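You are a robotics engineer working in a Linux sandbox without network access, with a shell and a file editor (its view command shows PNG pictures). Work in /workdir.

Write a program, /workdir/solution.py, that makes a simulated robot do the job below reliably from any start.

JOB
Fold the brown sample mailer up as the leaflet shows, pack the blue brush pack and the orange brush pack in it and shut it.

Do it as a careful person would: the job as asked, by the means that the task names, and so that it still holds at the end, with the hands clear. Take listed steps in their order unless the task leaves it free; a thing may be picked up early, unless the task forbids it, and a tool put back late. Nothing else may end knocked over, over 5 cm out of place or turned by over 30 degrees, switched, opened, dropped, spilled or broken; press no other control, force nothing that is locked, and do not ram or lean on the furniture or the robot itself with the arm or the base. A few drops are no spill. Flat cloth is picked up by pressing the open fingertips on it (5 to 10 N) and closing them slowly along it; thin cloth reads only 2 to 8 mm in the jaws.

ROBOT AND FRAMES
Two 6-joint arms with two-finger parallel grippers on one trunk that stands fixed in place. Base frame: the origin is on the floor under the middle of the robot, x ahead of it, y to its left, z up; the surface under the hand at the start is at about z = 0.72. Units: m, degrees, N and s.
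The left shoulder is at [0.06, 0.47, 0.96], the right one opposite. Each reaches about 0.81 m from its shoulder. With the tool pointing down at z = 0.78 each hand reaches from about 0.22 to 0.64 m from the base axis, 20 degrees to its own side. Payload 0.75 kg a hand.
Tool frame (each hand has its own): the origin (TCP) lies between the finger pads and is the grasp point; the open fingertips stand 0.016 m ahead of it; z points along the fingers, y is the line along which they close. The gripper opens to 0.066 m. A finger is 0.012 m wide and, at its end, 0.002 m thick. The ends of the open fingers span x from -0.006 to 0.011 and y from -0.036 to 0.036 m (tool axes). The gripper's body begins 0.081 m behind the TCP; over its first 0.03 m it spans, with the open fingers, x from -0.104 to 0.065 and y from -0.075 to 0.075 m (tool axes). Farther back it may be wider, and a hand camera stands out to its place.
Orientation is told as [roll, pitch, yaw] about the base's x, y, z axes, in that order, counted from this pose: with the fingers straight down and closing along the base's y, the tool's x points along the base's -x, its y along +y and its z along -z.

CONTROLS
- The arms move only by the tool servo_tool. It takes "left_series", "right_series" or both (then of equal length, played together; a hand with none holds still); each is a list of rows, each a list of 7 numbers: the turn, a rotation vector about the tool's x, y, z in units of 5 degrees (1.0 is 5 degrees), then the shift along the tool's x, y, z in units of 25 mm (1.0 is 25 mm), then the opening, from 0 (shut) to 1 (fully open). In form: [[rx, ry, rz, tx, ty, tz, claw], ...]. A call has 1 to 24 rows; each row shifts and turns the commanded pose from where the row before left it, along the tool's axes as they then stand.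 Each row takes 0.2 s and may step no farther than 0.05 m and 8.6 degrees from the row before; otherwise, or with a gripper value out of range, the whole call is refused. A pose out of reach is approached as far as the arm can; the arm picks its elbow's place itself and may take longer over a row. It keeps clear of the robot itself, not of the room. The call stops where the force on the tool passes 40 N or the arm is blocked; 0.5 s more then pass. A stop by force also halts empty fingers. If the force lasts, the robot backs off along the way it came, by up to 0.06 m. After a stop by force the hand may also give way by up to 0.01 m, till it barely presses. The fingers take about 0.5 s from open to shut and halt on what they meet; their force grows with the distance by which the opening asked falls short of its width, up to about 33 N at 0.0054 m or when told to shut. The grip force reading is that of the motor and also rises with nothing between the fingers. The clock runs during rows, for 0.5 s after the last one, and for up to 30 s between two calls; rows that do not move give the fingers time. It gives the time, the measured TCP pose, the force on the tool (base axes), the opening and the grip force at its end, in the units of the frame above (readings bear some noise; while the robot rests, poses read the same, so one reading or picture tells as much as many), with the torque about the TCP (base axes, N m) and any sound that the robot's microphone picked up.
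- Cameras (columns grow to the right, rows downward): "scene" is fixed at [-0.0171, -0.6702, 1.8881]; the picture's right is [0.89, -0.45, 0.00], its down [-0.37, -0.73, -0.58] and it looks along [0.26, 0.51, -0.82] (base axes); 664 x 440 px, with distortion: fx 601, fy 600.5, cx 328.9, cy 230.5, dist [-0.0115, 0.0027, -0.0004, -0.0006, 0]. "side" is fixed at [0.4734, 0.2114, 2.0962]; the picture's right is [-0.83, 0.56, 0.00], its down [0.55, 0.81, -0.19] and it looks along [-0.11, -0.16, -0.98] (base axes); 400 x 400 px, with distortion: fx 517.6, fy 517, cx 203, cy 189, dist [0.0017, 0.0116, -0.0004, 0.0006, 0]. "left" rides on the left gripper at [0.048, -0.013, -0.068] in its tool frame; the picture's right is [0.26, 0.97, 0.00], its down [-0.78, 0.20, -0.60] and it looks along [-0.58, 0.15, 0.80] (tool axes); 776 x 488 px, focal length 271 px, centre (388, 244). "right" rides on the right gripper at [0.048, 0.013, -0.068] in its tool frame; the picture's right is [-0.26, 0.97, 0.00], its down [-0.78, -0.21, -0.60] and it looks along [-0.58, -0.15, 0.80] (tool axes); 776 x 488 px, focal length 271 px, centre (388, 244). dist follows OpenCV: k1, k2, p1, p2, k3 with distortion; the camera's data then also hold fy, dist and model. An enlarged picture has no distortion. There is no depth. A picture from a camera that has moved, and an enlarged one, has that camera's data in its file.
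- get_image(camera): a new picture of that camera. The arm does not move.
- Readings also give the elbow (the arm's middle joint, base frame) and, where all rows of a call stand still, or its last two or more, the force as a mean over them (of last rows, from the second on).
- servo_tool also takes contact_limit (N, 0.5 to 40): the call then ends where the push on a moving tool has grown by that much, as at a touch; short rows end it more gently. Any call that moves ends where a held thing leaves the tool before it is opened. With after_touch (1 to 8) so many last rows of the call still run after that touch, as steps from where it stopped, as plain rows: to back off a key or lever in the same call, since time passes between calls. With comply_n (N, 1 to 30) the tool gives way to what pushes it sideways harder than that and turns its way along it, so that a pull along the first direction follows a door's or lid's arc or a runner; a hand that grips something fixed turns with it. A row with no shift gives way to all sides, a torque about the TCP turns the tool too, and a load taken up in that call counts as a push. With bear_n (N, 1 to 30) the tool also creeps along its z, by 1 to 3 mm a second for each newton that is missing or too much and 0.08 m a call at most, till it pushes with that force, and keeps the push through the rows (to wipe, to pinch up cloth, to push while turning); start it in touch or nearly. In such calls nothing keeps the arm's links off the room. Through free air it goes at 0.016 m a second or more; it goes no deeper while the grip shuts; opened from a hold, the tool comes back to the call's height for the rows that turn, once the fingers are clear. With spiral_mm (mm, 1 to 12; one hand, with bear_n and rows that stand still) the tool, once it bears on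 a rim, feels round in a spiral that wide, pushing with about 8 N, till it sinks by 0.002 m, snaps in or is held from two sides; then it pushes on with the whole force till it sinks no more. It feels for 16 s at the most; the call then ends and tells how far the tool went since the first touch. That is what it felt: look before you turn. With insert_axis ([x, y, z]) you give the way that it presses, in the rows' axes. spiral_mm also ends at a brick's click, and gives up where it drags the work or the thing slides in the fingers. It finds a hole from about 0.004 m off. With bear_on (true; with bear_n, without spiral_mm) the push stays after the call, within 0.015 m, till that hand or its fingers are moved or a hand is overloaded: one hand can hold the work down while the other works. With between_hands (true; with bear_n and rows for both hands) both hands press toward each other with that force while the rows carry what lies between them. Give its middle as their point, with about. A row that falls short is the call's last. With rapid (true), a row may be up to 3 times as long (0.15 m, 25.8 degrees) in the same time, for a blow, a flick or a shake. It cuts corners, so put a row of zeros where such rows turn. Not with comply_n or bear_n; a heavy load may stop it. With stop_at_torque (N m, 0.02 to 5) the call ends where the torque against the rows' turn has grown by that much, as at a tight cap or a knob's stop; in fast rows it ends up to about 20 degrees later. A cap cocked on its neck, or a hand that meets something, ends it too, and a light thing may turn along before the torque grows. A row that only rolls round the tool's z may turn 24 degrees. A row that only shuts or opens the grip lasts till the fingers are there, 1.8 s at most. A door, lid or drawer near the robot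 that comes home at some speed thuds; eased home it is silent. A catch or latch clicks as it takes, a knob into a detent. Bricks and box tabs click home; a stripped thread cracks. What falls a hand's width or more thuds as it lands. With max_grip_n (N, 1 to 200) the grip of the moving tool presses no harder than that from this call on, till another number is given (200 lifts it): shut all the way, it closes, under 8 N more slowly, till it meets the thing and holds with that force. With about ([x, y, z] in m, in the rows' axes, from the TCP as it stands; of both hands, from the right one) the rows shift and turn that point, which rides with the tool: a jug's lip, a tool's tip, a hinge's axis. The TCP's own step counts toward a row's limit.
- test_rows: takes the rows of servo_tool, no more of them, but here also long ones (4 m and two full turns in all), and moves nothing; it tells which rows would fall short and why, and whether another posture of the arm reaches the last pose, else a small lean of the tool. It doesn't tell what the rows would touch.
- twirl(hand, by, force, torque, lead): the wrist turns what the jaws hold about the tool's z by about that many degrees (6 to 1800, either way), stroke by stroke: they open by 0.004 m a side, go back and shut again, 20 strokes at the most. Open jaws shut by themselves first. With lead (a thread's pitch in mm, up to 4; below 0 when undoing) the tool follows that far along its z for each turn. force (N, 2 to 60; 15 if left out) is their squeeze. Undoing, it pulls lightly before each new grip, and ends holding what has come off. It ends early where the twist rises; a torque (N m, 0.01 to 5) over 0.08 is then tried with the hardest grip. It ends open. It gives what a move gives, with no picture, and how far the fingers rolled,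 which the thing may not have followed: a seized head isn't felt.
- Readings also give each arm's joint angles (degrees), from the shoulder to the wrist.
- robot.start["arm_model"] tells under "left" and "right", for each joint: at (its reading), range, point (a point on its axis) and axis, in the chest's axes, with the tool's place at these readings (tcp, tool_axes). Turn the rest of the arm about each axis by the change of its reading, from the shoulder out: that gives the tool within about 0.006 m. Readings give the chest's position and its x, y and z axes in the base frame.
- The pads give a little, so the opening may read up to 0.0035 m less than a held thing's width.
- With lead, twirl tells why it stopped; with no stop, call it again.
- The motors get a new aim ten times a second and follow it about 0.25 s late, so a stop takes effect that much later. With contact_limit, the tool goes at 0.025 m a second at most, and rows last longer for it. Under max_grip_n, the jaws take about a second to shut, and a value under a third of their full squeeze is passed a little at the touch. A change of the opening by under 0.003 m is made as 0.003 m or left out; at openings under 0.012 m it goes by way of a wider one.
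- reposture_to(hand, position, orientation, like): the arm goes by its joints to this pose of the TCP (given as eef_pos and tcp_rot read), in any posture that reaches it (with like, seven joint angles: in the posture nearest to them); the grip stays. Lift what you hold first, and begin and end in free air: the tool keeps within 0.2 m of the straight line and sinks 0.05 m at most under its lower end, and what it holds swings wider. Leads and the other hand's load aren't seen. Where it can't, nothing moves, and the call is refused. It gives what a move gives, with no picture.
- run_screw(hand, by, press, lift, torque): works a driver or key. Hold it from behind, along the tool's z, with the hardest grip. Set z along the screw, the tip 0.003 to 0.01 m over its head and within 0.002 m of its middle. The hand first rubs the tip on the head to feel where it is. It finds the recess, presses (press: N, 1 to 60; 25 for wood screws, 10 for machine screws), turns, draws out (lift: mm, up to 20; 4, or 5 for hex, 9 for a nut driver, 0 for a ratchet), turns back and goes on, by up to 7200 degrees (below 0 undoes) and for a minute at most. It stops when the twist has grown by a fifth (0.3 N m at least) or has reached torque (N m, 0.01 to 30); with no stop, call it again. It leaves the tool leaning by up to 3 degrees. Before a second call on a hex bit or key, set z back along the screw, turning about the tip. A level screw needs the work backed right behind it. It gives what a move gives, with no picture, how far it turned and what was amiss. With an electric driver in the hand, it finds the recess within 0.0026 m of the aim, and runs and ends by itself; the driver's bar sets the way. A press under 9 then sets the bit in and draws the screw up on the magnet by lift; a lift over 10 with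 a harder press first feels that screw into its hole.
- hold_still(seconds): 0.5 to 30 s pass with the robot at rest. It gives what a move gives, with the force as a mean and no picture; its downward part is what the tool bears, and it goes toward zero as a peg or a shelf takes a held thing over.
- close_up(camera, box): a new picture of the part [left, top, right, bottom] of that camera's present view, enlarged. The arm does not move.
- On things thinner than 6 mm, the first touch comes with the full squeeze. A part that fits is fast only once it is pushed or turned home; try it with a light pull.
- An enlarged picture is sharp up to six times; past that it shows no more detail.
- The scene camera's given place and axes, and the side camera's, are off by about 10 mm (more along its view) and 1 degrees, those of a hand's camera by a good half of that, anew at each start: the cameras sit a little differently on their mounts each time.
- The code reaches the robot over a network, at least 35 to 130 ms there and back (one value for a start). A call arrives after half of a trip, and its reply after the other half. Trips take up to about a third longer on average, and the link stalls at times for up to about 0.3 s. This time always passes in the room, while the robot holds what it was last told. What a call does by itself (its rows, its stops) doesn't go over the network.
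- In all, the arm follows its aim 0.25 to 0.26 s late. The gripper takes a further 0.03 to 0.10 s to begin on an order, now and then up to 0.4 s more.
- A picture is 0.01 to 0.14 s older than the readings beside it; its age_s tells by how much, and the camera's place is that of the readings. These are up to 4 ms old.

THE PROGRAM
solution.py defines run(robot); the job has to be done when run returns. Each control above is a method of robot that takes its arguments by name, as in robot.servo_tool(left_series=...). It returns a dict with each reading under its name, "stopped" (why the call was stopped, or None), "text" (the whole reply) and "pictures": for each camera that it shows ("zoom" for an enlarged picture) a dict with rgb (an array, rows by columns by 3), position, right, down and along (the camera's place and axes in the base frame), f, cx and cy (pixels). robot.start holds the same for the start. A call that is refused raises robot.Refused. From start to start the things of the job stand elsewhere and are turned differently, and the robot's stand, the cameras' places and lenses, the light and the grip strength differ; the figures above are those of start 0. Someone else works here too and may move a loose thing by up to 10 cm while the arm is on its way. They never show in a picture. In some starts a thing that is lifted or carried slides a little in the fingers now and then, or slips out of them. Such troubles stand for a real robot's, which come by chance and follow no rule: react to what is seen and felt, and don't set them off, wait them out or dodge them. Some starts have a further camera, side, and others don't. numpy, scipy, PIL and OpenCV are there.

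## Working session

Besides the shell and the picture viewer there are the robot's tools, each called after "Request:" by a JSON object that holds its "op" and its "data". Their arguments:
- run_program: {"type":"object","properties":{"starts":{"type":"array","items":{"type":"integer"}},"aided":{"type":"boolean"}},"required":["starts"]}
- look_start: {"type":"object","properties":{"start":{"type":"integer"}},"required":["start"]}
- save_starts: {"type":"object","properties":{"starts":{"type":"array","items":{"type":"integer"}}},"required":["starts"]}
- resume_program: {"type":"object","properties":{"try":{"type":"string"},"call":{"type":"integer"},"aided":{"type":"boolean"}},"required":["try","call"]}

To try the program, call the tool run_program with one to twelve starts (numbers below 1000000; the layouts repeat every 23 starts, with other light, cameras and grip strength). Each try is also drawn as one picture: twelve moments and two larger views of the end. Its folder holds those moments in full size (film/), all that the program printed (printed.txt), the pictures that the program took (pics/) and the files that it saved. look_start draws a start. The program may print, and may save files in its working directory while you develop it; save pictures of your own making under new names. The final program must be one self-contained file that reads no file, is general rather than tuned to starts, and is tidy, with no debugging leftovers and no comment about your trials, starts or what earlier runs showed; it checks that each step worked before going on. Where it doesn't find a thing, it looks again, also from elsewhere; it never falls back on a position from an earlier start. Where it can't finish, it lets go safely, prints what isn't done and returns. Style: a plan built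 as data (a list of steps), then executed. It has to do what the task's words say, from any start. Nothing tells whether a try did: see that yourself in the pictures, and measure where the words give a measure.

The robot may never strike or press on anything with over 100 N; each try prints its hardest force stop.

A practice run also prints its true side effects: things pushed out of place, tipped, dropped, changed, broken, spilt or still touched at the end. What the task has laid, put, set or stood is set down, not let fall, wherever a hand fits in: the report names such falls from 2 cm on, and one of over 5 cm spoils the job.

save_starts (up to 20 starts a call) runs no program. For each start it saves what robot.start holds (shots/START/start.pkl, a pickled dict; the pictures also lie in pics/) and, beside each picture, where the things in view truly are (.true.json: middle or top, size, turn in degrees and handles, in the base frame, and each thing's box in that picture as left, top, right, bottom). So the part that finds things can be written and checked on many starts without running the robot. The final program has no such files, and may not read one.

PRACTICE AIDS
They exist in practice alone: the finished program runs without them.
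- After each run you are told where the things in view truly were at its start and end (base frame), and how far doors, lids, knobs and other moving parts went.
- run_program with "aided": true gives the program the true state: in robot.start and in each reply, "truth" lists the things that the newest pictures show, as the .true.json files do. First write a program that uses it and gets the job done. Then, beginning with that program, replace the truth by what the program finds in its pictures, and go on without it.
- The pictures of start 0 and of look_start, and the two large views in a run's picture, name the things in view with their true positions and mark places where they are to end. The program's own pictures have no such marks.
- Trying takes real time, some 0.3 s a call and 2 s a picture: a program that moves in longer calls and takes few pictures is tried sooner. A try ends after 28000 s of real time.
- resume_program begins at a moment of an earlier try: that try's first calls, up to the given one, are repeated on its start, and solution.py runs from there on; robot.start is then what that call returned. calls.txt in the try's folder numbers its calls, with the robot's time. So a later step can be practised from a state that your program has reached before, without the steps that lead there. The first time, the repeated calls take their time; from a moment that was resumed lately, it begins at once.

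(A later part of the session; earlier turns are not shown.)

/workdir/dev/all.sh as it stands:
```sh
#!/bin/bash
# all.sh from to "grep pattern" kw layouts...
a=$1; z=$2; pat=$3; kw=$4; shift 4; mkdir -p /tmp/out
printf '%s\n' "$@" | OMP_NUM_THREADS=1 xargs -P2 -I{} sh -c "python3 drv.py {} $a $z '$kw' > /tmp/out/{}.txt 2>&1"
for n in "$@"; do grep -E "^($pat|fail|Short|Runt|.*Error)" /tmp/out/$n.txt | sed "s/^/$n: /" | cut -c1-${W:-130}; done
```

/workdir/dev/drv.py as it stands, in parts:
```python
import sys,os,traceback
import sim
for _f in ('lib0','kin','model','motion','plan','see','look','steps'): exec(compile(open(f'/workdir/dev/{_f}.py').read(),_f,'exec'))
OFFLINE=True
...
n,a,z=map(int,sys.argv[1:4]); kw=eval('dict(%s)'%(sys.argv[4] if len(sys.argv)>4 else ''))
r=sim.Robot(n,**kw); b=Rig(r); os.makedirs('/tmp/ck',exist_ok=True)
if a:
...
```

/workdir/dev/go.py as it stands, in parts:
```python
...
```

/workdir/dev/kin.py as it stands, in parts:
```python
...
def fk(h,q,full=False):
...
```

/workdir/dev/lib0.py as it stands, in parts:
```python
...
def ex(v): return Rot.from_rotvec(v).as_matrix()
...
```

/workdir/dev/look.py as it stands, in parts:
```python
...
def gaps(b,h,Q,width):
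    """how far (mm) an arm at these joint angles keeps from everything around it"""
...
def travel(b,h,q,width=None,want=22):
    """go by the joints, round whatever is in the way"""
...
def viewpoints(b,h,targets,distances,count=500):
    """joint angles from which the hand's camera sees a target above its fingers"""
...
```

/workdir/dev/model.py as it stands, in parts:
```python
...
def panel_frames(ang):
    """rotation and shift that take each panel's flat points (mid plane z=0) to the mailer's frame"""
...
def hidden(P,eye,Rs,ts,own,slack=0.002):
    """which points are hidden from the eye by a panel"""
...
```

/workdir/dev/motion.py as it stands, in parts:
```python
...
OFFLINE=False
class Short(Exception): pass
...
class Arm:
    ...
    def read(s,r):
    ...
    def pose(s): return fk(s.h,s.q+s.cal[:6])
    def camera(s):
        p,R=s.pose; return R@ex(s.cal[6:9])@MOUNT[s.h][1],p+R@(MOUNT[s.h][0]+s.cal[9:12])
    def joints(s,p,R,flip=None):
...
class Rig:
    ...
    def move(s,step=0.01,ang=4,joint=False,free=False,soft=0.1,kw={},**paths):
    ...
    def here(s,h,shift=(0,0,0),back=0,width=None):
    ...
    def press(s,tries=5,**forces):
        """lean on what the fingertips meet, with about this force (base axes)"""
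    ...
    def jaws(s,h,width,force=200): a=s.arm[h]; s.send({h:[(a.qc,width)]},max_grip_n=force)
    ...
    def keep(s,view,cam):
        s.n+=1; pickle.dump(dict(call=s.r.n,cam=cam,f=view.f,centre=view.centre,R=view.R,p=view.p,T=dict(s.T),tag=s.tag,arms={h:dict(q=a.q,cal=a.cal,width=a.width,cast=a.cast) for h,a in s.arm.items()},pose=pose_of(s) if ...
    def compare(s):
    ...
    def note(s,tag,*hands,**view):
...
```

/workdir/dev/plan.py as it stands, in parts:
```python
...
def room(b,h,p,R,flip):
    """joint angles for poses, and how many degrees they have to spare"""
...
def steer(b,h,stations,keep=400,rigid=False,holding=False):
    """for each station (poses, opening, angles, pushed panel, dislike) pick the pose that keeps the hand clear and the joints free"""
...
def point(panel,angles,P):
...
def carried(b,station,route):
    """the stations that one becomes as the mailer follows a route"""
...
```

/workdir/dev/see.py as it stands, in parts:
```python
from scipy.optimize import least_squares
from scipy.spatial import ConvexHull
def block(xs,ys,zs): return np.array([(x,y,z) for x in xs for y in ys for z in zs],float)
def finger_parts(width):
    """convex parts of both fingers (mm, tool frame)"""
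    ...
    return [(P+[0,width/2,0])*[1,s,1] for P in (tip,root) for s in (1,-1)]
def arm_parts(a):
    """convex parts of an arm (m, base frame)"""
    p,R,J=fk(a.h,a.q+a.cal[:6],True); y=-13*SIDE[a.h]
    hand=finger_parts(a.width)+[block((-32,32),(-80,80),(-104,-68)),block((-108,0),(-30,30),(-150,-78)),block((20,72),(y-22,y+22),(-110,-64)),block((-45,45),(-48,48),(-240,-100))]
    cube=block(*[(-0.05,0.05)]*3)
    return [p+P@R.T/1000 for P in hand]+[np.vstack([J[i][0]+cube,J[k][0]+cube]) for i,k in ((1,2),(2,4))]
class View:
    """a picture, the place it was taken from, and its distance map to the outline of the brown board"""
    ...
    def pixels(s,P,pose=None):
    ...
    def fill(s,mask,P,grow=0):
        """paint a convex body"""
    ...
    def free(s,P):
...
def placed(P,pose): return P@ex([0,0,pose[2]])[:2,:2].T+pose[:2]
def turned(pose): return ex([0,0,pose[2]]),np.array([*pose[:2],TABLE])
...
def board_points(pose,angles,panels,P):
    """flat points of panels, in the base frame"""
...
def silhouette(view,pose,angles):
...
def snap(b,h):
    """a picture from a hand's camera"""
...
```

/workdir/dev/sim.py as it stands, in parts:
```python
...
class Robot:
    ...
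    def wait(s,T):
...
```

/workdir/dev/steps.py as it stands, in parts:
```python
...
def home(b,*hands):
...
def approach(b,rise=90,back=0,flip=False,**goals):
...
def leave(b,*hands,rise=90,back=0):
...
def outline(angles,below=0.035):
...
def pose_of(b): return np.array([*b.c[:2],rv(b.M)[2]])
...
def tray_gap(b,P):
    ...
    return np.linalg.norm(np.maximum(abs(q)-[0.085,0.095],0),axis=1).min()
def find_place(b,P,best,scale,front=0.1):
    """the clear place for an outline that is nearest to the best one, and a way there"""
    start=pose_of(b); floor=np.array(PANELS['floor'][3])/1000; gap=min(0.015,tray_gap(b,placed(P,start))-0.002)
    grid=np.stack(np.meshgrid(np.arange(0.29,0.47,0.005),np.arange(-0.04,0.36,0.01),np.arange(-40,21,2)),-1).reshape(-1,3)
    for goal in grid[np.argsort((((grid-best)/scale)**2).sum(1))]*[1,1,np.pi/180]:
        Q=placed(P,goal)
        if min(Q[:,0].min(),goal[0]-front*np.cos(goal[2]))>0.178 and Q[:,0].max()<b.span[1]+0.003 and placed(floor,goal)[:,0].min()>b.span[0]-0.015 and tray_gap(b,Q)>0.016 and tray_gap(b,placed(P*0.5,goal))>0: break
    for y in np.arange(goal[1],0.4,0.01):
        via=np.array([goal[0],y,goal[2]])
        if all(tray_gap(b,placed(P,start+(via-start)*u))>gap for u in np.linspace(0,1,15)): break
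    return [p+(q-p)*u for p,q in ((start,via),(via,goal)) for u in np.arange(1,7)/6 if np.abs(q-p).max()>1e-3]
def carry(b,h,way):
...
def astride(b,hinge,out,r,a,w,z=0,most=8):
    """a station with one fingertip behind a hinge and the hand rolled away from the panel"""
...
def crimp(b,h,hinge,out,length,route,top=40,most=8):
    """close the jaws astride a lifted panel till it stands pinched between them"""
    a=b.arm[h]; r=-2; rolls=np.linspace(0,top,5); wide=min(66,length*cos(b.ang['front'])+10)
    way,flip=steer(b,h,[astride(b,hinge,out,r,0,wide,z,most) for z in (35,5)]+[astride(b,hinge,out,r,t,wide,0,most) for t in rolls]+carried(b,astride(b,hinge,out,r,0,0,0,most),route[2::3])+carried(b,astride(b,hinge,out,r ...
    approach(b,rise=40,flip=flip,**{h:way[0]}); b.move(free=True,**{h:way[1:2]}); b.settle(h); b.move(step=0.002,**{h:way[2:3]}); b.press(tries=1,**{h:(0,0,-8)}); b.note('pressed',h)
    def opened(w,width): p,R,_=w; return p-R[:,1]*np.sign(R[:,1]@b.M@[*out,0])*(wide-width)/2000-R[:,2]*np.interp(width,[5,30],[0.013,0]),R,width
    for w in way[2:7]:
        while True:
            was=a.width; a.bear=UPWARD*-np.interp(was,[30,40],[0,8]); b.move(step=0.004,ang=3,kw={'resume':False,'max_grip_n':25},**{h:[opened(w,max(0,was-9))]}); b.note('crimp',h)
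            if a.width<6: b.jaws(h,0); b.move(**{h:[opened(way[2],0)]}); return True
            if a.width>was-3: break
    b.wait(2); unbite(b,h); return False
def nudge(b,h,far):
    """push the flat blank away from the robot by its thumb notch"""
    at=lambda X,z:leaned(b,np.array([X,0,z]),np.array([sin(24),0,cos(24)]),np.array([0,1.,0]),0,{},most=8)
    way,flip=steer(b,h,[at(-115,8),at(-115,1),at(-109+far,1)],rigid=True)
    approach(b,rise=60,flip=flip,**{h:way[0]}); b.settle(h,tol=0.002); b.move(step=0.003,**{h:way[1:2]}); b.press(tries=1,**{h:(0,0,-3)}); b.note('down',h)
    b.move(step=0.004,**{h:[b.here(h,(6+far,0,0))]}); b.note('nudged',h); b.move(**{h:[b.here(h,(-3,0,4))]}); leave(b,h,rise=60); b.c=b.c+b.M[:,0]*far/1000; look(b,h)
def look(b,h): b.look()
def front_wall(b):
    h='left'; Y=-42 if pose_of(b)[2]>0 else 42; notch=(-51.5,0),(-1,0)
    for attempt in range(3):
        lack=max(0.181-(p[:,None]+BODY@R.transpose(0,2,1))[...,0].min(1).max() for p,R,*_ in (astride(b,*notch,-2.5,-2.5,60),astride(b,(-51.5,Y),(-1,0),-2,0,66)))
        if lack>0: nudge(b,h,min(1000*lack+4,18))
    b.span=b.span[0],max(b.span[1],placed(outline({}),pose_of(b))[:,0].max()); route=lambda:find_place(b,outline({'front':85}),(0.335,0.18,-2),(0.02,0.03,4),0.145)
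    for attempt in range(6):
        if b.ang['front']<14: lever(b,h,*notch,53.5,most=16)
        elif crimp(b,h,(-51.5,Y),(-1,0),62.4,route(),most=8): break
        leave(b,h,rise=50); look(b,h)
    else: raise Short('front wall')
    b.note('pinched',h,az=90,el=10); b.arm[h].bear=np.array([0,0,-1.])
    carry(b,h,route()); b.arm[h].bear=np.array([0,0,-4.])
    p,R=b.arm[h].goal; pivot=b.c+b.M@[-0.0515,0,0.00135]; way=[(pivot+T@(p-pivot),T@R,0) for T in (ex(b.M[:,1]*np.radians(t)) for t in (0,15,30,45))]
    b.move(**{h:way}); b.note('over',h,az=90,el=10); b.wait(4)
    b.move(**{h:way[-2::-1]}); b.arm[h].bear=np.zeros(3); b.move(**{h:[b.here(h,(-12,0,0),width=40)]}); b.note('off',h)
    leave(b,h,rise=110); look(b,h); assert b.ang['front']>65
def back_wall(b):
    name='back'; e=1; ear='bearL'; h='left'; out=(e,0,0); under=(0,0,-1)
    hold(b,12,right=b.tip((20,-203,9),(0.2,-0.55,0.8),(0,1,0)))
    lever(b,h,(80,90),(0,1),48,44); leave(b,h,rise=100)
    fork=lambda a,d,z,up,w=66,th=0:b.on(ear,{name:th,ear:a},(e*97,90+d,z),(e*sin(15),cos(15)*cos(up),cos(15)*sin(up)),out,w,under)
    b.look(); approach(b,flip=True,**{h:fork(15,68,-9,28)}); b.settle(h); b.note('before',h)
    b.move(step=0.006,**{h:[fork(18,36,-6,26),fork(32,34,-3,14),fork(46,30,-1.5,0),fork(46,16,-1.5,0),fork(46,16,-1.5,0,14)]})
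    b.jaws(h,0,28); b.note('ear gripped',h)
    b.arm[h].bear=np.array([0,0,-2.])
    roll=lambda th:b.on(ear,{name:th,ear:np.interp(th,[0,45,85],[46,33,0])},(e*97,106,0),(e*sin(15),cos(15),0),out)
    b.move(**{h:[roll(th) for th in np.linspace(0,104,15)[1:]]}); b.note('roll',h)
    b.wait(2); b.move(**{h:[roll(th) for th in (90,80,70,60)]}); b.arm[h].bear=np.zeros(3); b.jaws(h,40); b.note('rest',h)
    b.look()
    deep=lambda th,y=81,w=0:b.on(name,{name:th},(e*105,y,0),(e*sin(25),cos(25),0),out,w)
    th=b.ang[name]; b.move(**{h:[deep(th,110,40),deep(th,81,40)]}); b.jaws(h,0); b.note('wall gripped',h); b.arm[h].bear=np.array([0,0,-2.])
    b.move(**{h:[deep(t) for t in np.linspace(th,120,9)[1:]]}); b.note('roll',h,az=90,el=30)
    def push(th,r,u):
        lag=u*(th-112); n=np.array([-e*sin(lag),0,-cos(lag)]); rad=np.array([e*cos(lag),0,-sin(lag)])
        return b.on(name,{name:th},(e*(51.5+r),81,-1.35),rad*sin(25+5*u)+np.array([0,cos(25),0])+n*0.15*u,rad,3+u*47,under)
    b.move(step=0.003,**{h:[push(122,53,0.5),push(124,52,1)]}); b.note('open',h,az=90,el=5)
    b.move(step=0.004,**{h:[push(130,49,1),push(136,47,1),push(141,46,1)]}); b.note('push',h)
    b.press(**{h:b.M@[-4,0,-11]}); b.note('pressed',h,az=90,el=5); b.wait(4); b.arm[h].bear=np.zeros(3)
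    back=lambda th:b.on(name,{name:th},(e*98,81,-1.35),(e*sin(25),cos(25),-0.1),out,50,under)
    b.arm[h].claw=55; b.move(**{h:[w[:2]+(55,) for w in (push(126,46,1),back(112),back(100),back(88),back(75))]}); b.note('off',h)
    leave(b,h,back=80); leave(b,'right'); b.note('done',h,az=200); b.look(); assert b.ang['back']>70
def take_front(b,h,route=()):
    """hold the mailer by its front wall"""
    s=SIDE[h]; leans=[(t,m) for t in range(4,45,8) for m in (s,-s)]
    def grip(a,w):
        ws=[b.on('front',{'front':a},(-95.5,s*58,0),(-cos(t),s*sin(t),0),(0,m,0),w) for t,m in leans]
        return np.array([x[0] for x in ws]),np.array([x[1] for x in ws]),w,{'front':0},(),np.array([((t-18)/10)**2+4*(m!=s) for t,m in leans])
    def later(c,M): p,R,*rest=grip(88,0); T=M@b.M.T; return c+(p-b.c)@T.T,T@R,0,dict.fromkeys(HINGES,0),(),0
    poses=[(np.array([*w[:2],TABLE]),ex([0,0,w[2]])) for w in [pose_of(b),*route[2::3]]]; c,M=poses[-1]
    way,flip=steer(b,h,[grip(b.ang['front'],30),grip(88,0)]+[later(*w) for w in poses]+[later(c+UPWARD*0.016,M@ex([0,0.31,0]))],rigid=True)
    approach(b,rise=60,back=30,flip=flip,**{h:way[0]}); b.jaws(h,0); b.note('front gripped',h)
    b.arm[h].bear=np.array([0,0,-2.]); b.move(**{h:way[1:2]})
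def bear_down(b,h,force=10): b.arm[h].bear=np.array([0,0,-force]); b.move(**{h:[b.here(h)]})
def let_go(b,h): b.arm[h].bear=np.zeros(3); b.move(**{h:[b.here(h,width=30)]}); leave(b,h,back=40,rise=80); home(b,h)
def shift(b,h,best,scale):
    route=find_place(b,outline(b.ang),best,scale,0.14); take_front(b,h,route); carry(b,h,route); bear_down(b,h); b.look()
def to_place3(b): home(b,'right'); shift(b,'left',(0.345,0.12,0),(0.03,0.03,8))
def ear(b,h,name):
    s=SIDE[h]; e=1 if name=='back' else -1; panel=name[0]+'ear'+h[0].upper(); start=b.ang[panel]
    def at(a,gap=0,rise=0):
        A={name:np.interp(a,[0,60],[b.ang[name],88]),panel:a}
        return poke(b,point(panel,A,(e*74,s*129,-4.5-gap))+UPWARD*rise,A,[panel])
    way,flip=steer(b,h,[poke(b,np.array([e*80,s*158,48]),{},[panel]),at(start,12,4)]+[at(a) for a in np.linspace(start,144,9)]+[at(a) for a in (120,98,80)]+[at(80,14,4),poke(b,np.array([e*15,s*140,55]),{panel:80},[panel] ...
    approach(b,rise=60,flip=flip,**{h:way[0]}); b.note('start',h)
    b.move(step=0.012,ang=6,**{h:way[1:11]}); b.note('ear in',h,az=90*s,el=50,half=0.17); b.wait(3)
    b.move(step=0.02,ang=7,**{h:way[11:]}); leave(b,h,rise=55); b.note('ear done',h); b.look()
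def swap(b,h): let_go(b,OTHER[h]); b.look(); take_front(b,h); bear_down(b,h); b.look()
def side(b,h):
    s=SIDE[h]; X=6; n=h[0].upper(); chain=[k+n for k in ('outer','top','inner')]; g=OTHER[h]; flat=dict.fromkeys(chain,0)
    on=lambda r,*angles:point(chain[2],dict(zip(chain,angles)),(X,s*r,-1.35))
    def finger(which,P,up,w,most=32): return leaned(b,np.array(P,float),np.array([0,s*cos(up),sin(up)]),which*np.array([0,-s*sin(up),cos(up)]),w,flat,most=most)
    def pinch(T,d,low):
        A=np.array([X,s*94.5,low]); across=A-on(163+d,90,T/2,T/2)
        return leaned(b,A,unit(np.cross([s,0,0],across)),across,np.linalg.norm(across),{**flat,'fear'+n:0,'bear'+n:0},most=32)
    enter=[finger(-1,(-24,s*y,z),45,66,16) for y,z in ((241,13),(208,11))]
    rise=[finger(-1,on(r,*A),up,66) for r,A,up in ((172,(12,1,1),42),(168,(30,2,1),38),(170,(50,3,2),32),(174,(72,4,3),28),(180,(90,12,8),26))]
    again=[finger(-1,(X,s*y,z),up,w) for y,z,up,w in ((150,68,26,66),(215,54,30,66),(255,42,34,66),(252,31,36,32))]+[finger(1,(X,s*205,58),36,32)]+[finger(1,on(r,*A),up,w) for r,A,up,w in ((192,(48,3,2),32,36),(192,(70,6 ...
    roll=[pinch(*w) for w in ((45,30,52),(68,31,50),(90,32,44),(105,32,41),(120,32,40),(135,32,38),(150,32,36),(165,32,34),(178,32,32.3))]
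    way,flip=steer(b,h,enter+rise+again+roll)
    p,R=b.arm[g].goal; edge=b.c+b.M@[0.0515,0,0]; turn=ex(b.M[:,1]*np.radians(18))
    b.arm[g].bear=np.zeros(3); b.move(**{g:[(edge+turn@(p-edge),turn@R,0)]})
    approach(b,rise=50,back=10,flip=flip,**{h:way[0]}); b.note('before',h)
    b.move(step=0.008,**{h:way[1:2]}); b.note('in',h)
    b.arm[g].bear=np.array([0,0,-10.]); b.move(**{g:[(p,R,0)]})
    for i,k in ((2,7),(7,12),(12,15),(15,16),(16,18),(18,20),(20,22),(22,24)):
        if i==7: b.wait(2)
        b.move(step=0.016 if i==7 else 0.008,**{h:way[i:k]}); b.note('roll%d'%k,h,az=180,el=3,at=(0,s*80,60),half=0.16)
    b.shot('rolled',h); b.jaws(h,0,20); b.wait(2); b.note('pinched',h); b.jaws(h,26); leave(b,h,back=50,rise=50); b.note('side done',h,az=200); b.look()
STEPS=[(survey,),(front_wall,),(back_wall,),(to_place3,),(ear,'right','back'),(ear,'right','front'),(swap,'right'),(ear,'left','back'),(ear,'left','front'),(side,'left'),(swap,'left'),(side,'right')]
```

```bash
cd /workdir/dev && python3 - <<'E'
s=open('steps.py').read()
s=s.replace("-R[:,2]*np.interp(width,[5,30],[0.013,0])","").replace(" a.bear=UPWARD*-np.interp(was,[30,40],[0,8]);","")
s=s.replace("""    p,R=b.arm[h].goal; pivot=b.c+b.M@[-0.0515,0,0.00135]; way=[(pivot+T@(p-pivot),T@R,0) for T in (ex(b.M[:,1]*np.radians(t)) for t in (0,15,30,45))]
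""","""    way,_=steer(b,h,[astride(b,(-51.5,Y),(-1,0),-4-t/9,t,6) for t in (0,15,30,44)],holding=True)
""")
s=s.replace("b.here(h,(-12,0,0),width=40)","b.here(h,(-14,0,3),width=40)")
s=s.replace("if a.width<6: b.jaws(h,0);","if a.width<6: b.jaws(h,0,30);")
open('steps.py','w').write(s)
E
time W=150 ./all.sh 0 2 "over|off|   steer [0-9][0-9][0-9]" "err=1,mu_f=0.55" 0 12 8 6
```

```text
0: over l[-46 -42   6] F[-2  0  5] w6 front=127 |m [4 0] 0 t0 L.tipp>front:48 L.tipm>front:14 L.tipp>floor:48 L.finm>front:5
0: off l[-64 -42   6] F[0 0 0] w40 front=74 |m [4 0] 0 t0 L.tipp>floor:27 L.tipp>front:12 L.finm>front:3
12: over l[-46 -42   6] F[-2  1  5] w6 front=127 |m [4 0] 0 t0 L.tipp>front:41 L.tipm>front:15 L.tipp>floor:43 L.finm>front:4
12: off l[-64 -42   6] F[0 0 0] w40 front=74 |m [4 0] 0 t0 L.tipp>floor:26 L.tipp>front:12 L.finm>front:3
8: over l[-46 -43   6] F[-2  0  5] w6 front=126 |m [ 4 -1] 0 t0 L.tipp>front:15 L.tipm>front:35 L.tipm>floor:41 L.finp>front:4
8: off l[-64 -42   6] F[0 0 0] w40 front=74 |m [ 4 -1] 0 t0 L.tipm>floor:32 L.finp>front:3 L.tipm>front:26
6: over l[-46  42   6] F[-2  0  5] w6 front=126 |m [5 0] -0 t0 L.tipp>front:60 L.tipm>front:14 L.tipp>floor:59 L.finm>front:6
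6: off l[-64  42   6] F[0 0 0] w40 front=74 |m [4 0] 0 t0 L.tipp>floor:44 L.tipp>front:46 L.finm>front:5
real	0m33.343s
user	1m4.640s
sys	0m0.457s
```

```bash
cd /workdir/dev && python3 - <<'E'
s=open('steps.py').read()
a=s.index("    way,_=steer(b,h,[astride(b,(-51.5,Y)"); z=s.index("def back_wall")
s=s[:a]+'''    way,_=steer(b,h,[astride(b,(-51.5,Y),(-1,0),*v) for v in ((-2,0,3),(-2,0,50),(-4,0,56,6),(-19,0,66,6),(-19,0,66),(-19,0,40),(-19,10,26),(-19,26,21),(-19,44,13.5))],holding=True)
    b.move(**{h:way[:2]}); b.arm[h].bear=np.zeros(3); b.move(step=0.006,**{h:way[2:5]}); b.press(tries=1,**{h:(0,0,-10)})
    b.move(step=0.006,ang=3,kw={'max_grip_n':28},**{h:way[5:]}); b.note('over',h,az=90,el=10); b.wait(4)
    b.move(**{h:way[:4:-1]}); b.arm[h].bear=np.zeros(3); b.note('off',h)
    leave(b,h,rise=110); look(b,h); assert b.ang['front']>65
'''+s[z:]
s=s.replace("carry(b,h,route()); b.arm[h].bear=np.array([0,0,-4.])","carry(b,h,route()); b.arm[h].bear=np.array([0,0,-6.])")
open('steps.py','w').write(s)
E
time W=150 ./all.sh 0 2 "over|off|   steer [0-9][0-9][0-9]" "err=1,mu_f=0.45" 0 12 8 6; grep -c crimp /tmp/out/12.txt
```

```text
0: over l[-40 -42   9] F[-3  1 11] w13 front=127 |m [ 3 -1] 0 t0 L.tipp>front:15 L.tipm>front:16 L.tipp>floor:14 L.finm>front:3
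0: off l[-53 -43   3] F[-1  0 10] w40 front=75 |m [ 3 -1] 0 t0 L.tipp>floor:24 L.tipm>front:3 L.finm>front:2
12: over l[-40 -42   9] F[-3  1 11] w13 front=128 |m [ 2 -1] 0 t0 L.tipp>front:15 L.tipm>front:15 L.tipp>floor:14 L.finm>front:3
12: off l[-54 -43   3] F[-1  0 10] w40 front=75 |m [ 3 -1] 0 t0 L.tipp>floor:24 L.tipm>front:3 L.finm>front:2
8: over l[-39 -42   9] F[-3  1 11] w13 front=128 |m [ 2 -1] 0 t0 L.tipp>front:15 L.tipm>front:15 L.tipm>floor:16 L.finp>front:3
8: off l[-53 -43   3] F[-1  0 10] w40 front=75 |m [ 3 -1] 1 t0 L.tipm>floor:26 L.tipp>front:3 L.finp>front:1
6: over l[-40  42   9] F[-3  1 11] w13 front=128 |m [2 0] -0 t0 L.tipp>front:15 L.tipm>front:15 L.tipp>floor:15 L.finm>front:3
6: off l[-54  42   3] F[-2  0 11] w40 front=75 |m [3 0] -0 t0 L.tipp>floor:24 L.tipm>front:3 L.finm>front:2
7
real	0m32.050s
user	1m2.906s
sys	0m0.348s
```

```bash
cd /workdir/dev && python3 - <<'E'
s=open('steps.py').read()
s=s.replace("(-19,44,13.5)","(-19,44,11)")
s=s.replace("    way,_=steer(b,h,[astride(b,(-51.5,Y),(-1,0),*v)","    b.c=b.c+b.M[:,0]*(b.finger(h,(1,0,0))[0]+50.2)/1000\n    way,_=steer(b,h,[astride(b,(-51.5,Y),(-1,0),*v)")
open('steps.py','w').write(s)
E
time W=130 ./all.sh 0 3 "off l.*front|done|   steer [0-9][0-9][0-9]" "err=1,mu_f=0.45" $(seq 0 22) | sed 's/F\[[^]]*\]//'
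```

```text
0: off l[-54 -43   3]  w40 front=77 |m [ 3 -1] 0 t0 L.tipp>floor:23 L.tipm>front:3 L.finm>front:2
0: off l[41 84 52]  w55 front=77 back=82 lid=3 bearL=11 bearR=1 |m [-2  0] 0 t0 L.finm>fearL:0 L.tipp>back:11 R.tipp>inner
0: done l[ 57 156 173]  w55  |m [-2  0] 0 t0 R.tipp>innerR:6 R.tipm>innerR:11
1: off l[-54  42   3]  w40 front=77 |m [3 0] 0 t0 L.tipp>floor:24 L.tipm>front:3 L.finm>front:2
1: off l[41 84 52]  w55 front=77 back=82 lid=3 bearL=11 bearR=1 |m [-2  0] 1 t0 L.finm>fearL:0 L.tipp>back:11 R.tipp>inner
1: done l[ 57 156 173]  w55  |m [-2  0] 1 t0 R.tipp>innerR:7 R.tipm>innerR:11
2: off l[-54  42   3]  w40 front=78 |m [2 0] -0 t0 L.tipp>floor:25 L.tipm>front:3 L.finm>front:2
2: off l[41 84 52]  w55 front=78 back=82 lid=3 fearL=0 bearL=11 bearR=1 |m [-1  0] 0 t0 L.finm>fearL:0 L.tipp>back:11 R.ti
2: done l[ 57 156 173]  w55  |m [-1  0] 0 t0 R.tipp>innerR:6 R.tipm>innerR:10
3: off l[-54 -43   3]  w40 front=79 |m [ 1 -1] 1 t0 L.tipp>floor:23 L.tipm>front:3 L.finm>front:2
3: off l[41 84 52]  w55 front=79 back=82 lid=3 fearL=0 bearL=11 bearR=1 |m [-1  0] 0 t0 L.finm>fearL:0 L.tipp>back:11 R.ti
3: done l[ 57 156 173]  w55  |m [-1  0] 0 t0 R.tipp>innerR:6 R.tipm>innerR:10
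4: off l[-54 -43   3]  w40 front=78 |m [ 3 -2] 0 t0 L.tipm>floor:23 L.tipp>front:3 L.finp>front:1
4: off l[41 84 52]  w55 front=78 back=82 lid=3 bearL=11 bearR=1 |m [-2  0] 0 t0 L.finm>fearL:0 L.tipp>back:11 R.tipp>inner
4: done l[ 57 156 173]  w55  |m [-2  0] 0 t0 R.tipp>innerR:6 R.tipm>innerR:11
5: off l[-54  42   3]  w40 front=78 |m [ 3 -1] -0 t0 L.tipm>floor:24 L.tipp>front:3 L.finp>front:1
5: off l[41 84 52]  w55 front=78 back=82 lid=3 bearL=11 bearR=1 |m [-2  0] 0 t0 L.finm>fearL:0 L.tipp>back:11 R.tipp>inner
5: done l[ 57 156 173]  w55  |m [-2  0] 0 t0 R.tipp>innerR:7 R.tipm>innerR:11
6: off l[-54  42   3]  w40 front=78 |m [3 0] -0 t0 L.tipp>floor:25 L.tipm>front:3 L.finm>front:1
6: off l[41 84 52]  w55 front=78 back=82 lid=3 bearL=11 bearR=1 |m [-2  0] 1 t0 L.finm>fearL:0 L.tipp>back:11 R.tipp>inner
6: done l[ 57 156 173]  w55  |m [-2  0] 1 t0 R.tipp>innerR:7 R.tipm>innerR:11
7: off l[-54  42   3]  w40 front=78 |m [ 2 -1] 0 t0 L.tipm>floor:24 L.tipp>front:3 L.finp>front:1
7: off l[41 84 52]  w55 front=78 back=82 lid=3 fearL=0 bearL=11 bearR=1 |m [-2  0] 1 t0 L.finm>fearL:0 L.tipp>back:11 R.ti
7: done l[ 57 156 173]  w55  |m [-2  0] 0 t0 R.tipp>innerR:7 R.tipm>innerR:11
8: off l[-54 -43   3]  w40 front=79 |m [ 1 -2] 1 t0 L.tipm>floor:24 L.tipp>front:3 L.finp>front:1
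8: off l[41 84 52]  w55 front=79 back=82 lid=3 fearL=0 bearL=11 bearR=1 |m [-2  0] 0 t0 L.tipp>back:11 R.tipp>innerR:6 R.t
8: done l[ 57 156 173]  w55  |m [-2  0] 0 t0 R.tipp>innerR:6 R.tipm>innerR:10
9: off l[-54  42   3]  w40 front=77 |m [4 0] 0 t0 L.tipp>floor:24 L.tipm>front:4 L.finm>front:2
9: off l[41 84 52]  w55 front=77 back=82 lid=3 bearL=11 bearR=1 |m [-2  0] 1 t0 L.tipp>back:11 R.tipp>innerR:7 R.tipm>inne
9: done l[ 57 156 173]  w55  |m [-2  0] 1 t0 R.tipp>innerR:7 R.tipm>innerR:11
10: off l[-54 -43   3]  w40 front=78 |m [ 3 -2] 0 t0 L.tipp>floor:23 L.tipm>front:3 L.finm>front:2
10: off l[41 84 52]  w55 front=78 back=82 lid=3 bearL=11 bearR=1 |m [-2  0] 0 t0 L.finm>fearL:0 L.tipp>back:11 R.tipp>inne
10: done l[ 57 156 173]  w55  |m [-2  0] 0 t0 R.tipp>innerR:7 R.tipm>innerR:11
11: off l[-54  42   3]  w40 front=78 |m [ 3 -1] -0 t0 L.tipm>floor:24 L.tipp>front:3 L.finp>front:1
11: off l[41 84 52]  w55 front=78 back=82 lid=3 bearL=11 bearR=1 |m [-2  0] 0 t0 L.finm>fearL:0 L.tipp>back:11 R.tipp>inne
11: done l[ 57 156 173]  w55  |m [-2  0] 0 t0 R.tipp>innerR:7 R.tipm>innerR:11
12: off l[-54 -43   3]  w40 front=78 |m [ 3 -1] 0 t0 L.tipp>floor:23 L.tipm>front:3 L.finm>front:2
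12: off l[41 84 52]  w55 front=78 back=82 lid=3 bearL=11 bearR=1 |m [-2  0] 0 t0 L.finm>fearL:0 L.tipp>back:11 R.tipp>inne
12: done l[ 57 156 173]  w55  |m [-2  0] 0 t0 R.tipp>innerR:6 R.tipm>innerR:11
13: off l[-54 -43   3]  w40 front=78 |m [ 2 -2] 1 t0 L.tipp>floor:23 L.tipm>front:3 L.finm>front:2
13: off l[41 84 52]  w55 front=78 back=82 lid=3 bearL=11 bearR=1 |m [-2  0] 0 t0 L.finm>fearL:0 L.tipp>back:11 R.tipp>inne
13: done l[ 57 156 173]  w55  |m [-2  0] 0 t0 R.tipp>innerR:6 R.tipm>innerR:11
14: off l[-54 -43   3]  w40 front=78 |m [ 3 -2] 0 t0 L.tipm>floor:23 L.tipp>front:3 L.finp>front:3
14: off l[41 84 52]  w55 front=78 back=82 lid=3 bearL=11 bearR=1 |m [-2  0] 0 t0 L.finm>fearL:0 L.tipp>back:11 R.tipp>inne
14: done l[ 57 156 173]  w55  |m [-2  0] 0 t0 R.tipp>innerR:7 R.tipm>innerR:11
15: off l[-54  42   3]  w40 front=79 |m [2 0] 0 t0 L.tipp>floor:24 L.tipm>front:3 L.finm>front:2
15: off l[41 84 52]  w55 front=79 back=82 lid=3 fearL=0 bearL=11 bearR=1 |m [-2  0] 1 t0 L.finm>fearL:0 L.tipp>back:11 R.t
15: done l[ 57 156 173]  w55  |m [-2  0] 1 t0 R.tipp>innerR:6 R.tipm>innerR:11
16: off l[-54 -43   3]  w40 front=78 |m [ 3 -2] 0 t0 L.tipp>floor:23 L.tipm>front:3 L.finm>front:2
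16: off l[41 84 52]  w55 front=78 back=82 lid=3 bearL=11 bearR=1 |m [-2  0] 0 t0 L.finm>fearL:0 L.tipp>back:11 R.tipp>inne
16: done l[ 57 156 173]  w55  |m [-2  0] 0 t0 R.tipp>innerR:6 R.tipm>innerR:11
17: off l[-54 -43   3]  w40 front=78 |m [ 3 -2] 0 t0 L.tipm>floor:26 L.tipp>front:3 L.finp>front:1
17: off l[41 84 52]  w55 front=78 back=82 lid=3 bearL=11 bearR=1 |m [-2  0] 0 t0 L.finm>fearL:0 L.tipp>back:11 R.tipp>inne
17: done l[ 57 156 173]  w55  |m [-2  0] 0 t0 R.tipp>innerR:7 R.tipm>innerR:11
18: off l[-54 -43   3]  w40 front=79 |m [ 1 -1] 1 t0 L.tipp>floor:23 L.tipm>front:3 L.finm>front:1
18: off l[41 84 52]  w55 front=79 back=82 lid=3 fearL=0 bearL=11 bearR=1 |m [-2  0] 0 t0 L.tipp>back:11 R.tipp>innerR:7 R.
18: done l[ 57 156 173]  w55  |m [-2  0] 0 t0 R.tipp>innerR:6 R.tipm>innerR:11
19: off l[-54 -43   3]  w40 front=78 |m [ 3 -2] 0 t0 L.tipm>floor:23 L.tipp>front:3 L.finp>front:1
19: off l[41 84 52]  w55 front=78 back=82 lid=3 bearL=11 bearR=1 |m [-2  0] 0 t0 L.finm>fearL:0 L.tipp>back:11 R.tipp>inne
19: done l[ 57 156 173]  w55  |m [-2  0] 0 t0 R.tipp>innerR:7 R.tipm>innerR:11
20: off l[-54  42   3]  w40 front=78 |m [2 1] 0 t0 L.tipp>floor:25 L.tipm>front:3 L.finm>front:2
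20: off l[41 84 52]  w55 front=79 back=82 lid=3 fearL=0 bearL=11 bearR=1 |m [-2  0] 0 t0 L.finm>fearL:0 L.tipp>back:11 R.t
20: done l[ 57 156 173]  w55  |m [-2  0] 0 t0 R.tipp>innerR:6 R.tipm>innerR:11
21: off l[-54 -43   3]  w40 front=78 |m [ 2 -1] 1 t0 L.tipp>floor:23 L.tipm>front:3 L.finm>front:2
21: off l[41 84 52]  w55 front=78 back=82 lid=3 fearL=0 bearL=11 bearR=1 |m [-2  0] 0 t0 L.finm>fearL:0 L.tipp>back:11 R.t
21: done l[ 57 156 173]  w55 topR=-0 |m [-2  0] 0 t0 R.tipp>innerR:6 R.tipm>innerR:11
22: off l[-54  42   3]  w40 front=79 |m [2 0] 0 t0 L.tipp>floor:24 L.tipm>front:3 L.finm>front:2
22: off l[41 84 52]  w55 front=79 back=82 lid=3 fearL=0 bearL=11 bearR=1 |m [-1  0] 0 t0 L.finm>fearL:0 L.tipp>back:11 R.t
22: done l[ 57 156 173]  w55  |m [-1  0] 0 t0 R.tipp>innerR:7 R.tipm>innerR:11
real	6m25.030s
user	12m29.211s
sys	0m1.847s
```

```bash
cd /workdir/dev && cat > all.sh <<'E'
#!/bin/bash
# all.sh from to "grep pattern" kw layouts...
a=$1; z=$2; pat=$3; kw=$4; shift 4; mkdir -p /tmp/out
printf '%s\n' "$@" | OMP_NUM_THREADS=1 xargs -P${P:-2} -I{} sh -c "python3 drv.py {} $a $z '$kw' > /tmp/out/{}.txt 2>&1"
for n in "$@"; do
 if grep -qE '^fail' /tmp/out/$n.txt; then echo "$n: $(grep '^==' /tmp/out/$n.txt | tail -1 | cut -d' ' -f2-5) $(grep -E '^(Short|Runt|.*Error)' /tmp/out/$n.txt | tail -1 | cut -c1-90) $(grep -oE 'File "steps", line [0-9]+' /tmp/out/$n.txt | tail -1| cut -d' ' -f4)"; fi
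 grep -E "^($pat)" /tmp/out/$n.txt | sed "s/^/$n: /;s/F\[[^]]*\]//" | cut -c1-${W:-130}; done; echo finished
E
(P=1 ./all.sh 3 12 "XX" "err=1,mu_f=0.45" 12 8 2 22 21 > /tmp/all1.txt 2>&1 &) ; cd /workdir/runs; ls -d 03[5-9]* 04[0-2]*; ls 04[0-2]*/v*left.png 04[0-2]*/v*right.png 03[5-9]*/v*left.png 03[5-9]*/v*right.png 2>/dev/null | tail -30
```

```text
035_start12
036_start12
037_start12
038_start12
039_start12
040_start12
041_start12
041_start5
041_start12/v02_s0_left.png
041_start12/v03_s0_right.png
041_start12/v05_s1_left.png
041_start12/v06_s1_right.png
041_start5/v02_s0_left.png
041_start5/v03_s0_right.png
041_start5/v05_s1_left.png
041_start5/v06_s1_right.png
```

```bash
cd /workdir/dev && cat > track.py <<'E'
def visible_edges(view,pose,angles):
    """the cut edges that this view shows against other parts of the mailer"""
    Rs,ts=panel_frames(angles); M,c=turned(pose); W=board_points(pose,angles,S_PANEL,S_POINT)
    return view.free(W)&(S_HINGE<0)&~hidden((W-c)@M,(view.p-c)@M,Rs,ts,S_PANEL,0.004)
def unpack(x): return x[:3]*[0.001,0.001,np.pi/180],dict(zip(HINGES,x[3:]))
def state_of(b): return np.r_[pose_of(b)*[1000,1000,180/np.pi],[b.ang[n] for n in HINGES]]
def blind_view(b,h,pic,R,p,q):
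    view=View(pic,R,p); a=b.arm[h]; grow=max(1,round(4*view.f/271))
    for P in arm_parts(a,q)[:4]+arm_parts(b.arm[OTHER[h]]): view.fill(view.blind,P,grow)
    return view
def best_view(b,h,wanted,known):
    """the joint angles from which a picture tells most about the mailer's place and the wanted hinges, and what is known then"""
    a=b.arm[h]; x=state_of(b); pose,angles=unpack(x); points=lambda x:board_points(*unpack(x),S_PANEL,S_POINT); W=points(x)
    moves=np.stack([points(x+d)-W for d in np.eye(len(x))*0.1],1)/0.1; ahead=board_points(pose,angles,S_PANEL,S_POINT+S_DIR*0.001)
    targets=[b.c+UPWARD*0.03]+[W[S_PANEL==NAMES.index(n)].mean(0) for n in wanted]
    Q=viewpoints(b,h,targets,(0.16,0.2,0.25,0.3),400); Q=Q[gaps(b,h,Q,66)>28][:140]; care=np.array([1,1,2]+[0.3*(n in wanted) for n in HINGES])**2; options=[]
    small=dict(rgb=np.zeros((163,259,3),np.uint8),f=271/3,cx=388/3,cy=244/3)
    for q in Q:
        view=blind_view(b,h,small,*a.camera(q),q); uv=view.pixels(W); along=view.pixels(ahead)-uv; size=np.linalg.norm(along,axis=1)[:,None]+1e-9; normal=along[:,::-1]*[1,-1]/size
        mask=silhouette(view,pose,angles); outer=np.minimum(view.at(mask,uv+2.5*normal),view.at(mask,uv-2.5*normal))<0.3
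        weight=visible_edges(view,pose,angles)*np.where(outer,1,0.3)*np.sqrt(np.minimum(size[:,0]/0.4,1))
        turns=np.stack([np.cross(d,W-view.p)*0.003 for d in np.eye(3)]+[W*0+d*0.0007 for d in np.eye(3)],1)
        J=((view.pixels(W[:,None]+0.1*np.concatenate([moves,turns],1))-uv[:,None])*normal[:,None]).sum(-1)*10*weight[:,None]
        info=J.T@J+block_diag(known,np.eye(6)); spread=np.linalg.inv(info)[:-6,:-6]
        options.append((np.sqrt(care@np.diag(spread))+0.0012*np.abs((q-a.qg)*[2,2,2,1,1,1]).max(),q,spread))
    if not options: raise Short('the %s camera finds no viewpoint'%h)
    _,q,spread=min(options,key=lambda o:o[0])
    return q,np.linalg.inv(spread)
def look(b,h,*wanted,views=2):
    b.look()
    if OFFLINE and not globals().get('VIEWS'): return
    known=np.diag([1/10,1/10,1/5]+[1/20 if n in wanted else 1/4 for n in HINGES])**2
    for _ in range(views):
        q,known=best_view(b,h,wanted,known); travel(b,h,q,66); b.wanted=wanted
        if OFFLINE: print('   view',q.round(),np.sqrt(np.diag(np.linalg.inv(known)))[[0,1,2]+[3+HINGES.index(n) for n in wanted]].round(1))
        else: snap(b,h)
    b.look()
E
python3 - <<'E'
s=open('see.py').read()
s=s.replace("from scipy.spatial import ConvexHull","from scipy.spatial import ConvexHull\nfrom scipy.linalg import block_diag")
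s=s.replace("def arm_parts(a):","def arm_parts(a,q=None):").replace("p,R,J=fk(a.h,a.q+a.cal[:6],True); y=","p,R,J=fk(a.h,(a.q if q is None else q)+a.cal[:6],True); y=").replace("hand=finger_parts(a.width)+","hand=finger_parts(a.width if q is None else 66)+")
open('see.py','w').write(s)
s=open('motion.py').read()
s=s.replace("    def camera(s):\n        p,R=s.pose;","    def camera(s,q=None):\n        p,R=fk(s.h,(s.q if q is None else q)+s.cal[:6]);")
s=s.replace("T=dict(s.T),tag=s.tag,","T=dict(s.T),tag=s.tag,wanted=getattr(s,'wanted',()),gauge=getattr(s,'gauge',None),")
open('motion.py','w').write(s)
s=open('steps.py').read()
s=s.replace("def look(b,h): b.look()\n","")
s=s.replace("        leave(b,h,rise=50); look(b,h)\n","        leave(b,h,rise=50); look(b,h,'front',views=1)\n").replace("leave(b,h,rise=110); look(b,h)","leave(b,h,rise=110); look(b,h,'front')").replace("far/1000; look(b,h)","far/1000; look(b,h,views=1)")
s=s.replace("    b.look(); approach(b,flip=True,","    look(b,h,ear,views=1); approach(b,flip=True,")
s=s.replace("b.note('done',h,az=200); b.look(); assert","b.note('done',h,az=200); home(b,'right'); look(b,h,'back','lid','front'); assert")
s=s.replace("carry(b,h,route); bear_down(b,h); b.look()","carry(b,h,route); bear_down(b,h); look(b,OTHER[h],'back','bear'+OTHER[h][0].upper(),views=1)").replace("def to_place3(b): home(b,'right'); shift","def to_place3(b): shift")
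s=s.replace("b.note('ear done',h); b.look()","b.note('ear done',h); look(b,h,panel,name)")
s=s.replace("def swap(b,h): let_go(b,OTHER[h]); b.look(); take_front(b,h); bear_down(b,h); b.look()","def swap(b,h): let_go(b,OTHER[h]); look(b,h,'front',views=1); take_front(b,h); bear_down(b,h); look(b,OTHER[h],'back',views=1)")
s=s.replace("b.note('side done',h,az=200); b.look()","b.note('side done',h,az=200); look(b,h,*chain)")
open('steps.py','w').write(s)
for f in ('go.py','drv.py'):
    s=open(f).read().replace("'look','steps'","'look','track','steps'"); open(f,'w').write(s)
E
cat > x4.py <<'E'
VIEWS=True
E
sleep 200; cat /tmp/all1.txt
```

```text
2: 6 swap right t=222 Short: no way for the right hand 138
22: 6 swap right t=215 Short: no way for the right hand 138
21: 6 swap right t=250 Short: no way for the right hand 138
finished
```

```bash
cd /workdir/dev && python3 - <<'E'
s=open('steps.py').read()
s=s.replace("def find_place(b,P,best,scale,front=0.1):","def find_place(b,P,best,scale,front=0.1,suits=lambda pose:True):").replace("and tray_gap(b,placed(P*0.5,goal))>0: break\n","and tray_gap(b,placed(P*0.5,goal))>0 and suits(goal): break\n    else: raise Short('no place for the mailer')\n")
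a=s.index("def take_front("); z=s.index("def bear_down")
s=s[:a]+'''def front_grip(b,h,angle,width,most=44):
    """a station for holding the front wall near its end"""
    s=SIDE[h]; leans=[(t,m) for t in range(4,most+1,8) for m in (s,-s)]; P=point('front',{'front':angle},(-95.5,s*56,0)); a=max(angle,84)
    ws=[b.tip(P,(-cos(t)*cos(a),s*sin(t),cos(t)*sin(a)),(0,m,0),width) for t,m in leans]
    return np.array([w[0] for w in ws]),np.array([w[1] for w in ws]),width,{'front':0},(),np.array([((t-18)/10)**2+4*(m!=s) for t,m in leans])
def tipped(b,station):
    """what a station becomes when the mailer is tipped up about its back edge"""
    p,R=station[:2]; edge=b.c+b.M@[0.0515,0,0]; turn=ex(b.M[:,1]*np.radians(18))
    return edge+(p-edge)@turn.T,turn@R
def reaches(b,h,stations,pose,spare=4):
    """whether one of the stations' poses serves at all of them with the mailer at this place"""
    return max(np.min([room(b,h,*carried(b,st,[pose])[0][:2],flip)[1] for st in stations],axis=0).max() for flip in (False,True))>spare
def take_front(b,h,route=()):
    """hold the mailer by its front wall"""
    grip=front_grip(b,h,88,0); end=route[-1] if route else pose_of(b)
    way,flip=steer(b,h,[front_grip(b,h,b.ang['front'],30),grip]+carried(b,grip,route[2::3])+carried(b,tipped(b,grip),[end]),rigid=True)
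    approach(b,rise=60,back=30,flip=flip,**{h:way[0]}); b.jaws(h,0); b.note('front gripped',h)
    b.arm[h].bear=np.array([0,0,-2.]); b.move(**{h:way[1:2]})
'''+s[z:]
s=s.replace("def shift(b,h,best,scale):\n    route=find_place(b,outline(b.ang),best,scale,0.14);","def shift(b,h,best,scale):\n    grips={g:[front_grip(b,g,74,30,36),front_grip(b,g,88,0,36)] for g in HANDS}\n    route=find_place(b,outline(b.ang),best,scale,0.14,lambda pose:all(reaches(b,g,v+[tipped(b,v[1])],pose) for g,v in grips.items()));")
open('steps.py','w').write(s)
E
time W=60 ./all.sh 3 7 "carried" "err=1,mu_f=0.45" $(seq 0 22)
```

```text
0: carried to [0.345 0.12  0.   ] l[-53  57  45]  w3 front=8
1: carried to [ 0.34  0.13 -4.  ] l[-53  57  45]  w3 front=8
2: carried to [  0.375   0.2   -26.002] l[-54  56  44]  w3 f
3: carried to [  0.37    0.18  -24.002] l[-54  56  45]  w3 f
4: carried to [0.345 0.12  0.   ] l[-53  57  45]  w3 front=8
5: carried to [ 0.34  0.16 -4.  ] l[-54  56  45]  w3 front=8
6: carried to [0.345 0.14  0.   ] l[-53  57  45]  w3 front=8
7: carried to [0.34 0.12 0.  ] l[-54  57  44]  w3 front=87 |
8: carried to [0.365 0.12  0.   ] l[-54  56  44]  w3 front=8
9: carried to [0.34 0.12 0.  ] l[-54  57  44]  w3 front=88 |
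10: carried to [0.345 0.12  0.   ] l[-53  57  45]  w3 front=
11: carried to [0.345 0.2   0.   ] l[-54  56  45]  w3 front=
12: carried to [0.345 0.12  0.   ] l[-53  57  45]  w3 front=
13: carried to [0.345 0.12  0.   ] l[-53  57  45]  w3 front=
14: carried to [0.345 0.12  0.   ] l[-53  57  45]  w3 front=
15: carried to [ 0.34  0.13 -2.  ] l[-53  57  45]  w3 front=
16: carried to [0.345 0.12  0.   ] l[-53  57  45]  w3 front=
17: carried to [0.345 0.12  0.   ] l[-55  57  44]  w3 front=
18: carried to [0.345 0.12  0.   ] l[-53  57  45]  w3 front=
19: carried to [0.345 0.12  0.   ] l[-53  57  45]  w3 front=
20: carried to [0.34 0.12 0.  ] l[-53  57  45]  w3 front=88 
21: carried to [ 0.345  0.14  -4.   ] l[-54  57  45]  w3 fro
22: carried to [  0.38    0.2   -30.002] l[-54  56  44]  w2 
finished
real	4m16.625s
user	7m50.156s
sys	0m4.589s
```

```bash
cd /workdir/dev && sed -i 's/^import sim$/import sim/' drv.py && (P=1 ./all.sh 7 12 "XX" "err=1,mu_f=0.45" 2 22 11 3 5 8 > /tmp/all1.txt 2>&1 &) ; time X=x4 python3 drv.py 6 0 10 "err=1" | grep -E "^(==|   view|   travel|fail|Short|.*Error)|leaflet|platform|tray|\.(rail|cam|mount|fore|wrist)" | cut -c1-150
```

```text
== 0 survey t=0 calls=1
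== 1 front_wall t=5 calls=5
   view [ 18.  29. 115.  45.  60. -73.] [1.1 0.9 0.2 1.1]
   view [ 23.  25. 112.  42.  52. -47.] [1.1 1.1 0.3 0.8]
   view [ 22.  30. 101.  34.  76. -15.] [0.8 0.7 0.2 0.5]
== 2 back_wall t=76 calls=42
   view [ 28.  50.  64.   0.  90. -72.] [0.9 1.  0.2 1.5]
   travel left 4 18 [58. 80.]
roll l[ 40 105  45] F[-1 -1  1] w3 back=103 lid=1 bearL=-0 outerL=-0 wingR=1 outerR=-1 |m [-1  0] 0 t0 L.tipp>bearL:26 L.tipm>bearL:27 R.tipp>innerR:6
rest l[ 69 105  42] F[0 0 0] w40 back=48 lid=-1 bearL=11 bearR=1 outerR=-0 |m [-1  0] 0 t0 L.tipp>bearL:26 L.tipm>bearL:27 L.cam>innerL:2 R.tipp>inner
   travel left 4 13 [40. 35.]
   view [   9.   16.  139. -100.  -47.  139.] [1.1 0.8 0.2 0.9 1.4 0.5]
   view [   9.   16.  139. -100.  -47.  139.] [0.8 0.6 0.2 0.7 1.  0.4]
== 3 to_place3 t=178 calls=88
   view [  55.   31.   86.   24.   26. -143.] [1.2 1.  0.2 0.9 1.3]
== 4 ear right back t=196 calls=97
   travel right 3 2 [28.  7.]
   travel right 3 4 [39. 33.]
   view [54. 38. 80. 10. 39. 27.] [1.2 0.9 0.3 2.  1.1]
   view [54. 38. 80. 10. 39. 27.] [0.8 0.7 0.2 1.4 0.9]
== 5 ear right front t=225 calls=110
   travel right 4 3 [33. 51.]
   view [  68.   30.  100.  149.  -24. -106.] [1.  0.9 0.2 2.6 1. ]
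   view [  69.   47.   66.  160.  -39. -138.] [0.7 0.7 0.2 1.  0.6]
== 6 swap right t=254 calls=123
   view [  69.   47.   66.  160.  -39. -138.] [1.  1.  0.3 0.4]
   view [  19.    4.  130. -123.  -47.  -62.] [1.2 0.9 0.3 0.9]
== 7 ear left back t=276 calls=135
   travel left 3 1 [31.  6.]
   travel left 3 9 [38. 31.]
   view [ 16.  17. 137. -95. -44. 142.] [1.1 0.8 0.3 2.  1.1]
   view [ 16.  17. 137. -95. -44. 142.] [0.8 0.6 0.2 1.4 0.8]
== 8 ear left front t=301 calls=148
   view [ 14.   8. 149. -88. -33.  89.] [1.  0.9 0.2 3.2 1.1]
   view [ 14.   8. 149. -88. -33.  89.] [0.7 0.6 0.2 2.3 0.8]
== 9 side left t=326 calls=159
   view [ 68.  -5. 136. 136. -33. -98.] [ 1.2  1.1  0.4  1.  14.1 14. ]
   view [ 58.  13. 117. 152. -58. -46.] [ 0.8  0.8  0.3  0.8 13.9 13.6]
real	1m52.627s
user	1m50.843s
sys	0m0.808s
```

```bash
cd /workdir/dev && python3 - <<'E'
s=open('track.py').read()
s=s.replace("def best_view(b,h,wanted,known):","def best_view(b,h,wanted,known,used):").replace("Q=Q[gaps(b,h,Q,66)>28][:140]","Q=Q[(gaps(b,h,Q,66)>28)&np.all([np.abs(Q-q).max(1)>18 for q in [np.full(6,999)]+used],axis=0)][:140]")
s=s.replace("    for _ in range(views):\n        q,known=best_view(b,h,wanted,known);","    used=[]\n    for _ in range(views):\n        q,known=best_view(b,h,wanted,known,used); used.append(q);")
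open('track.py','w').write(s)
E
python3 go.py 0 0 10; cat /tmp/all1.txt
```

```text
(no output)
```

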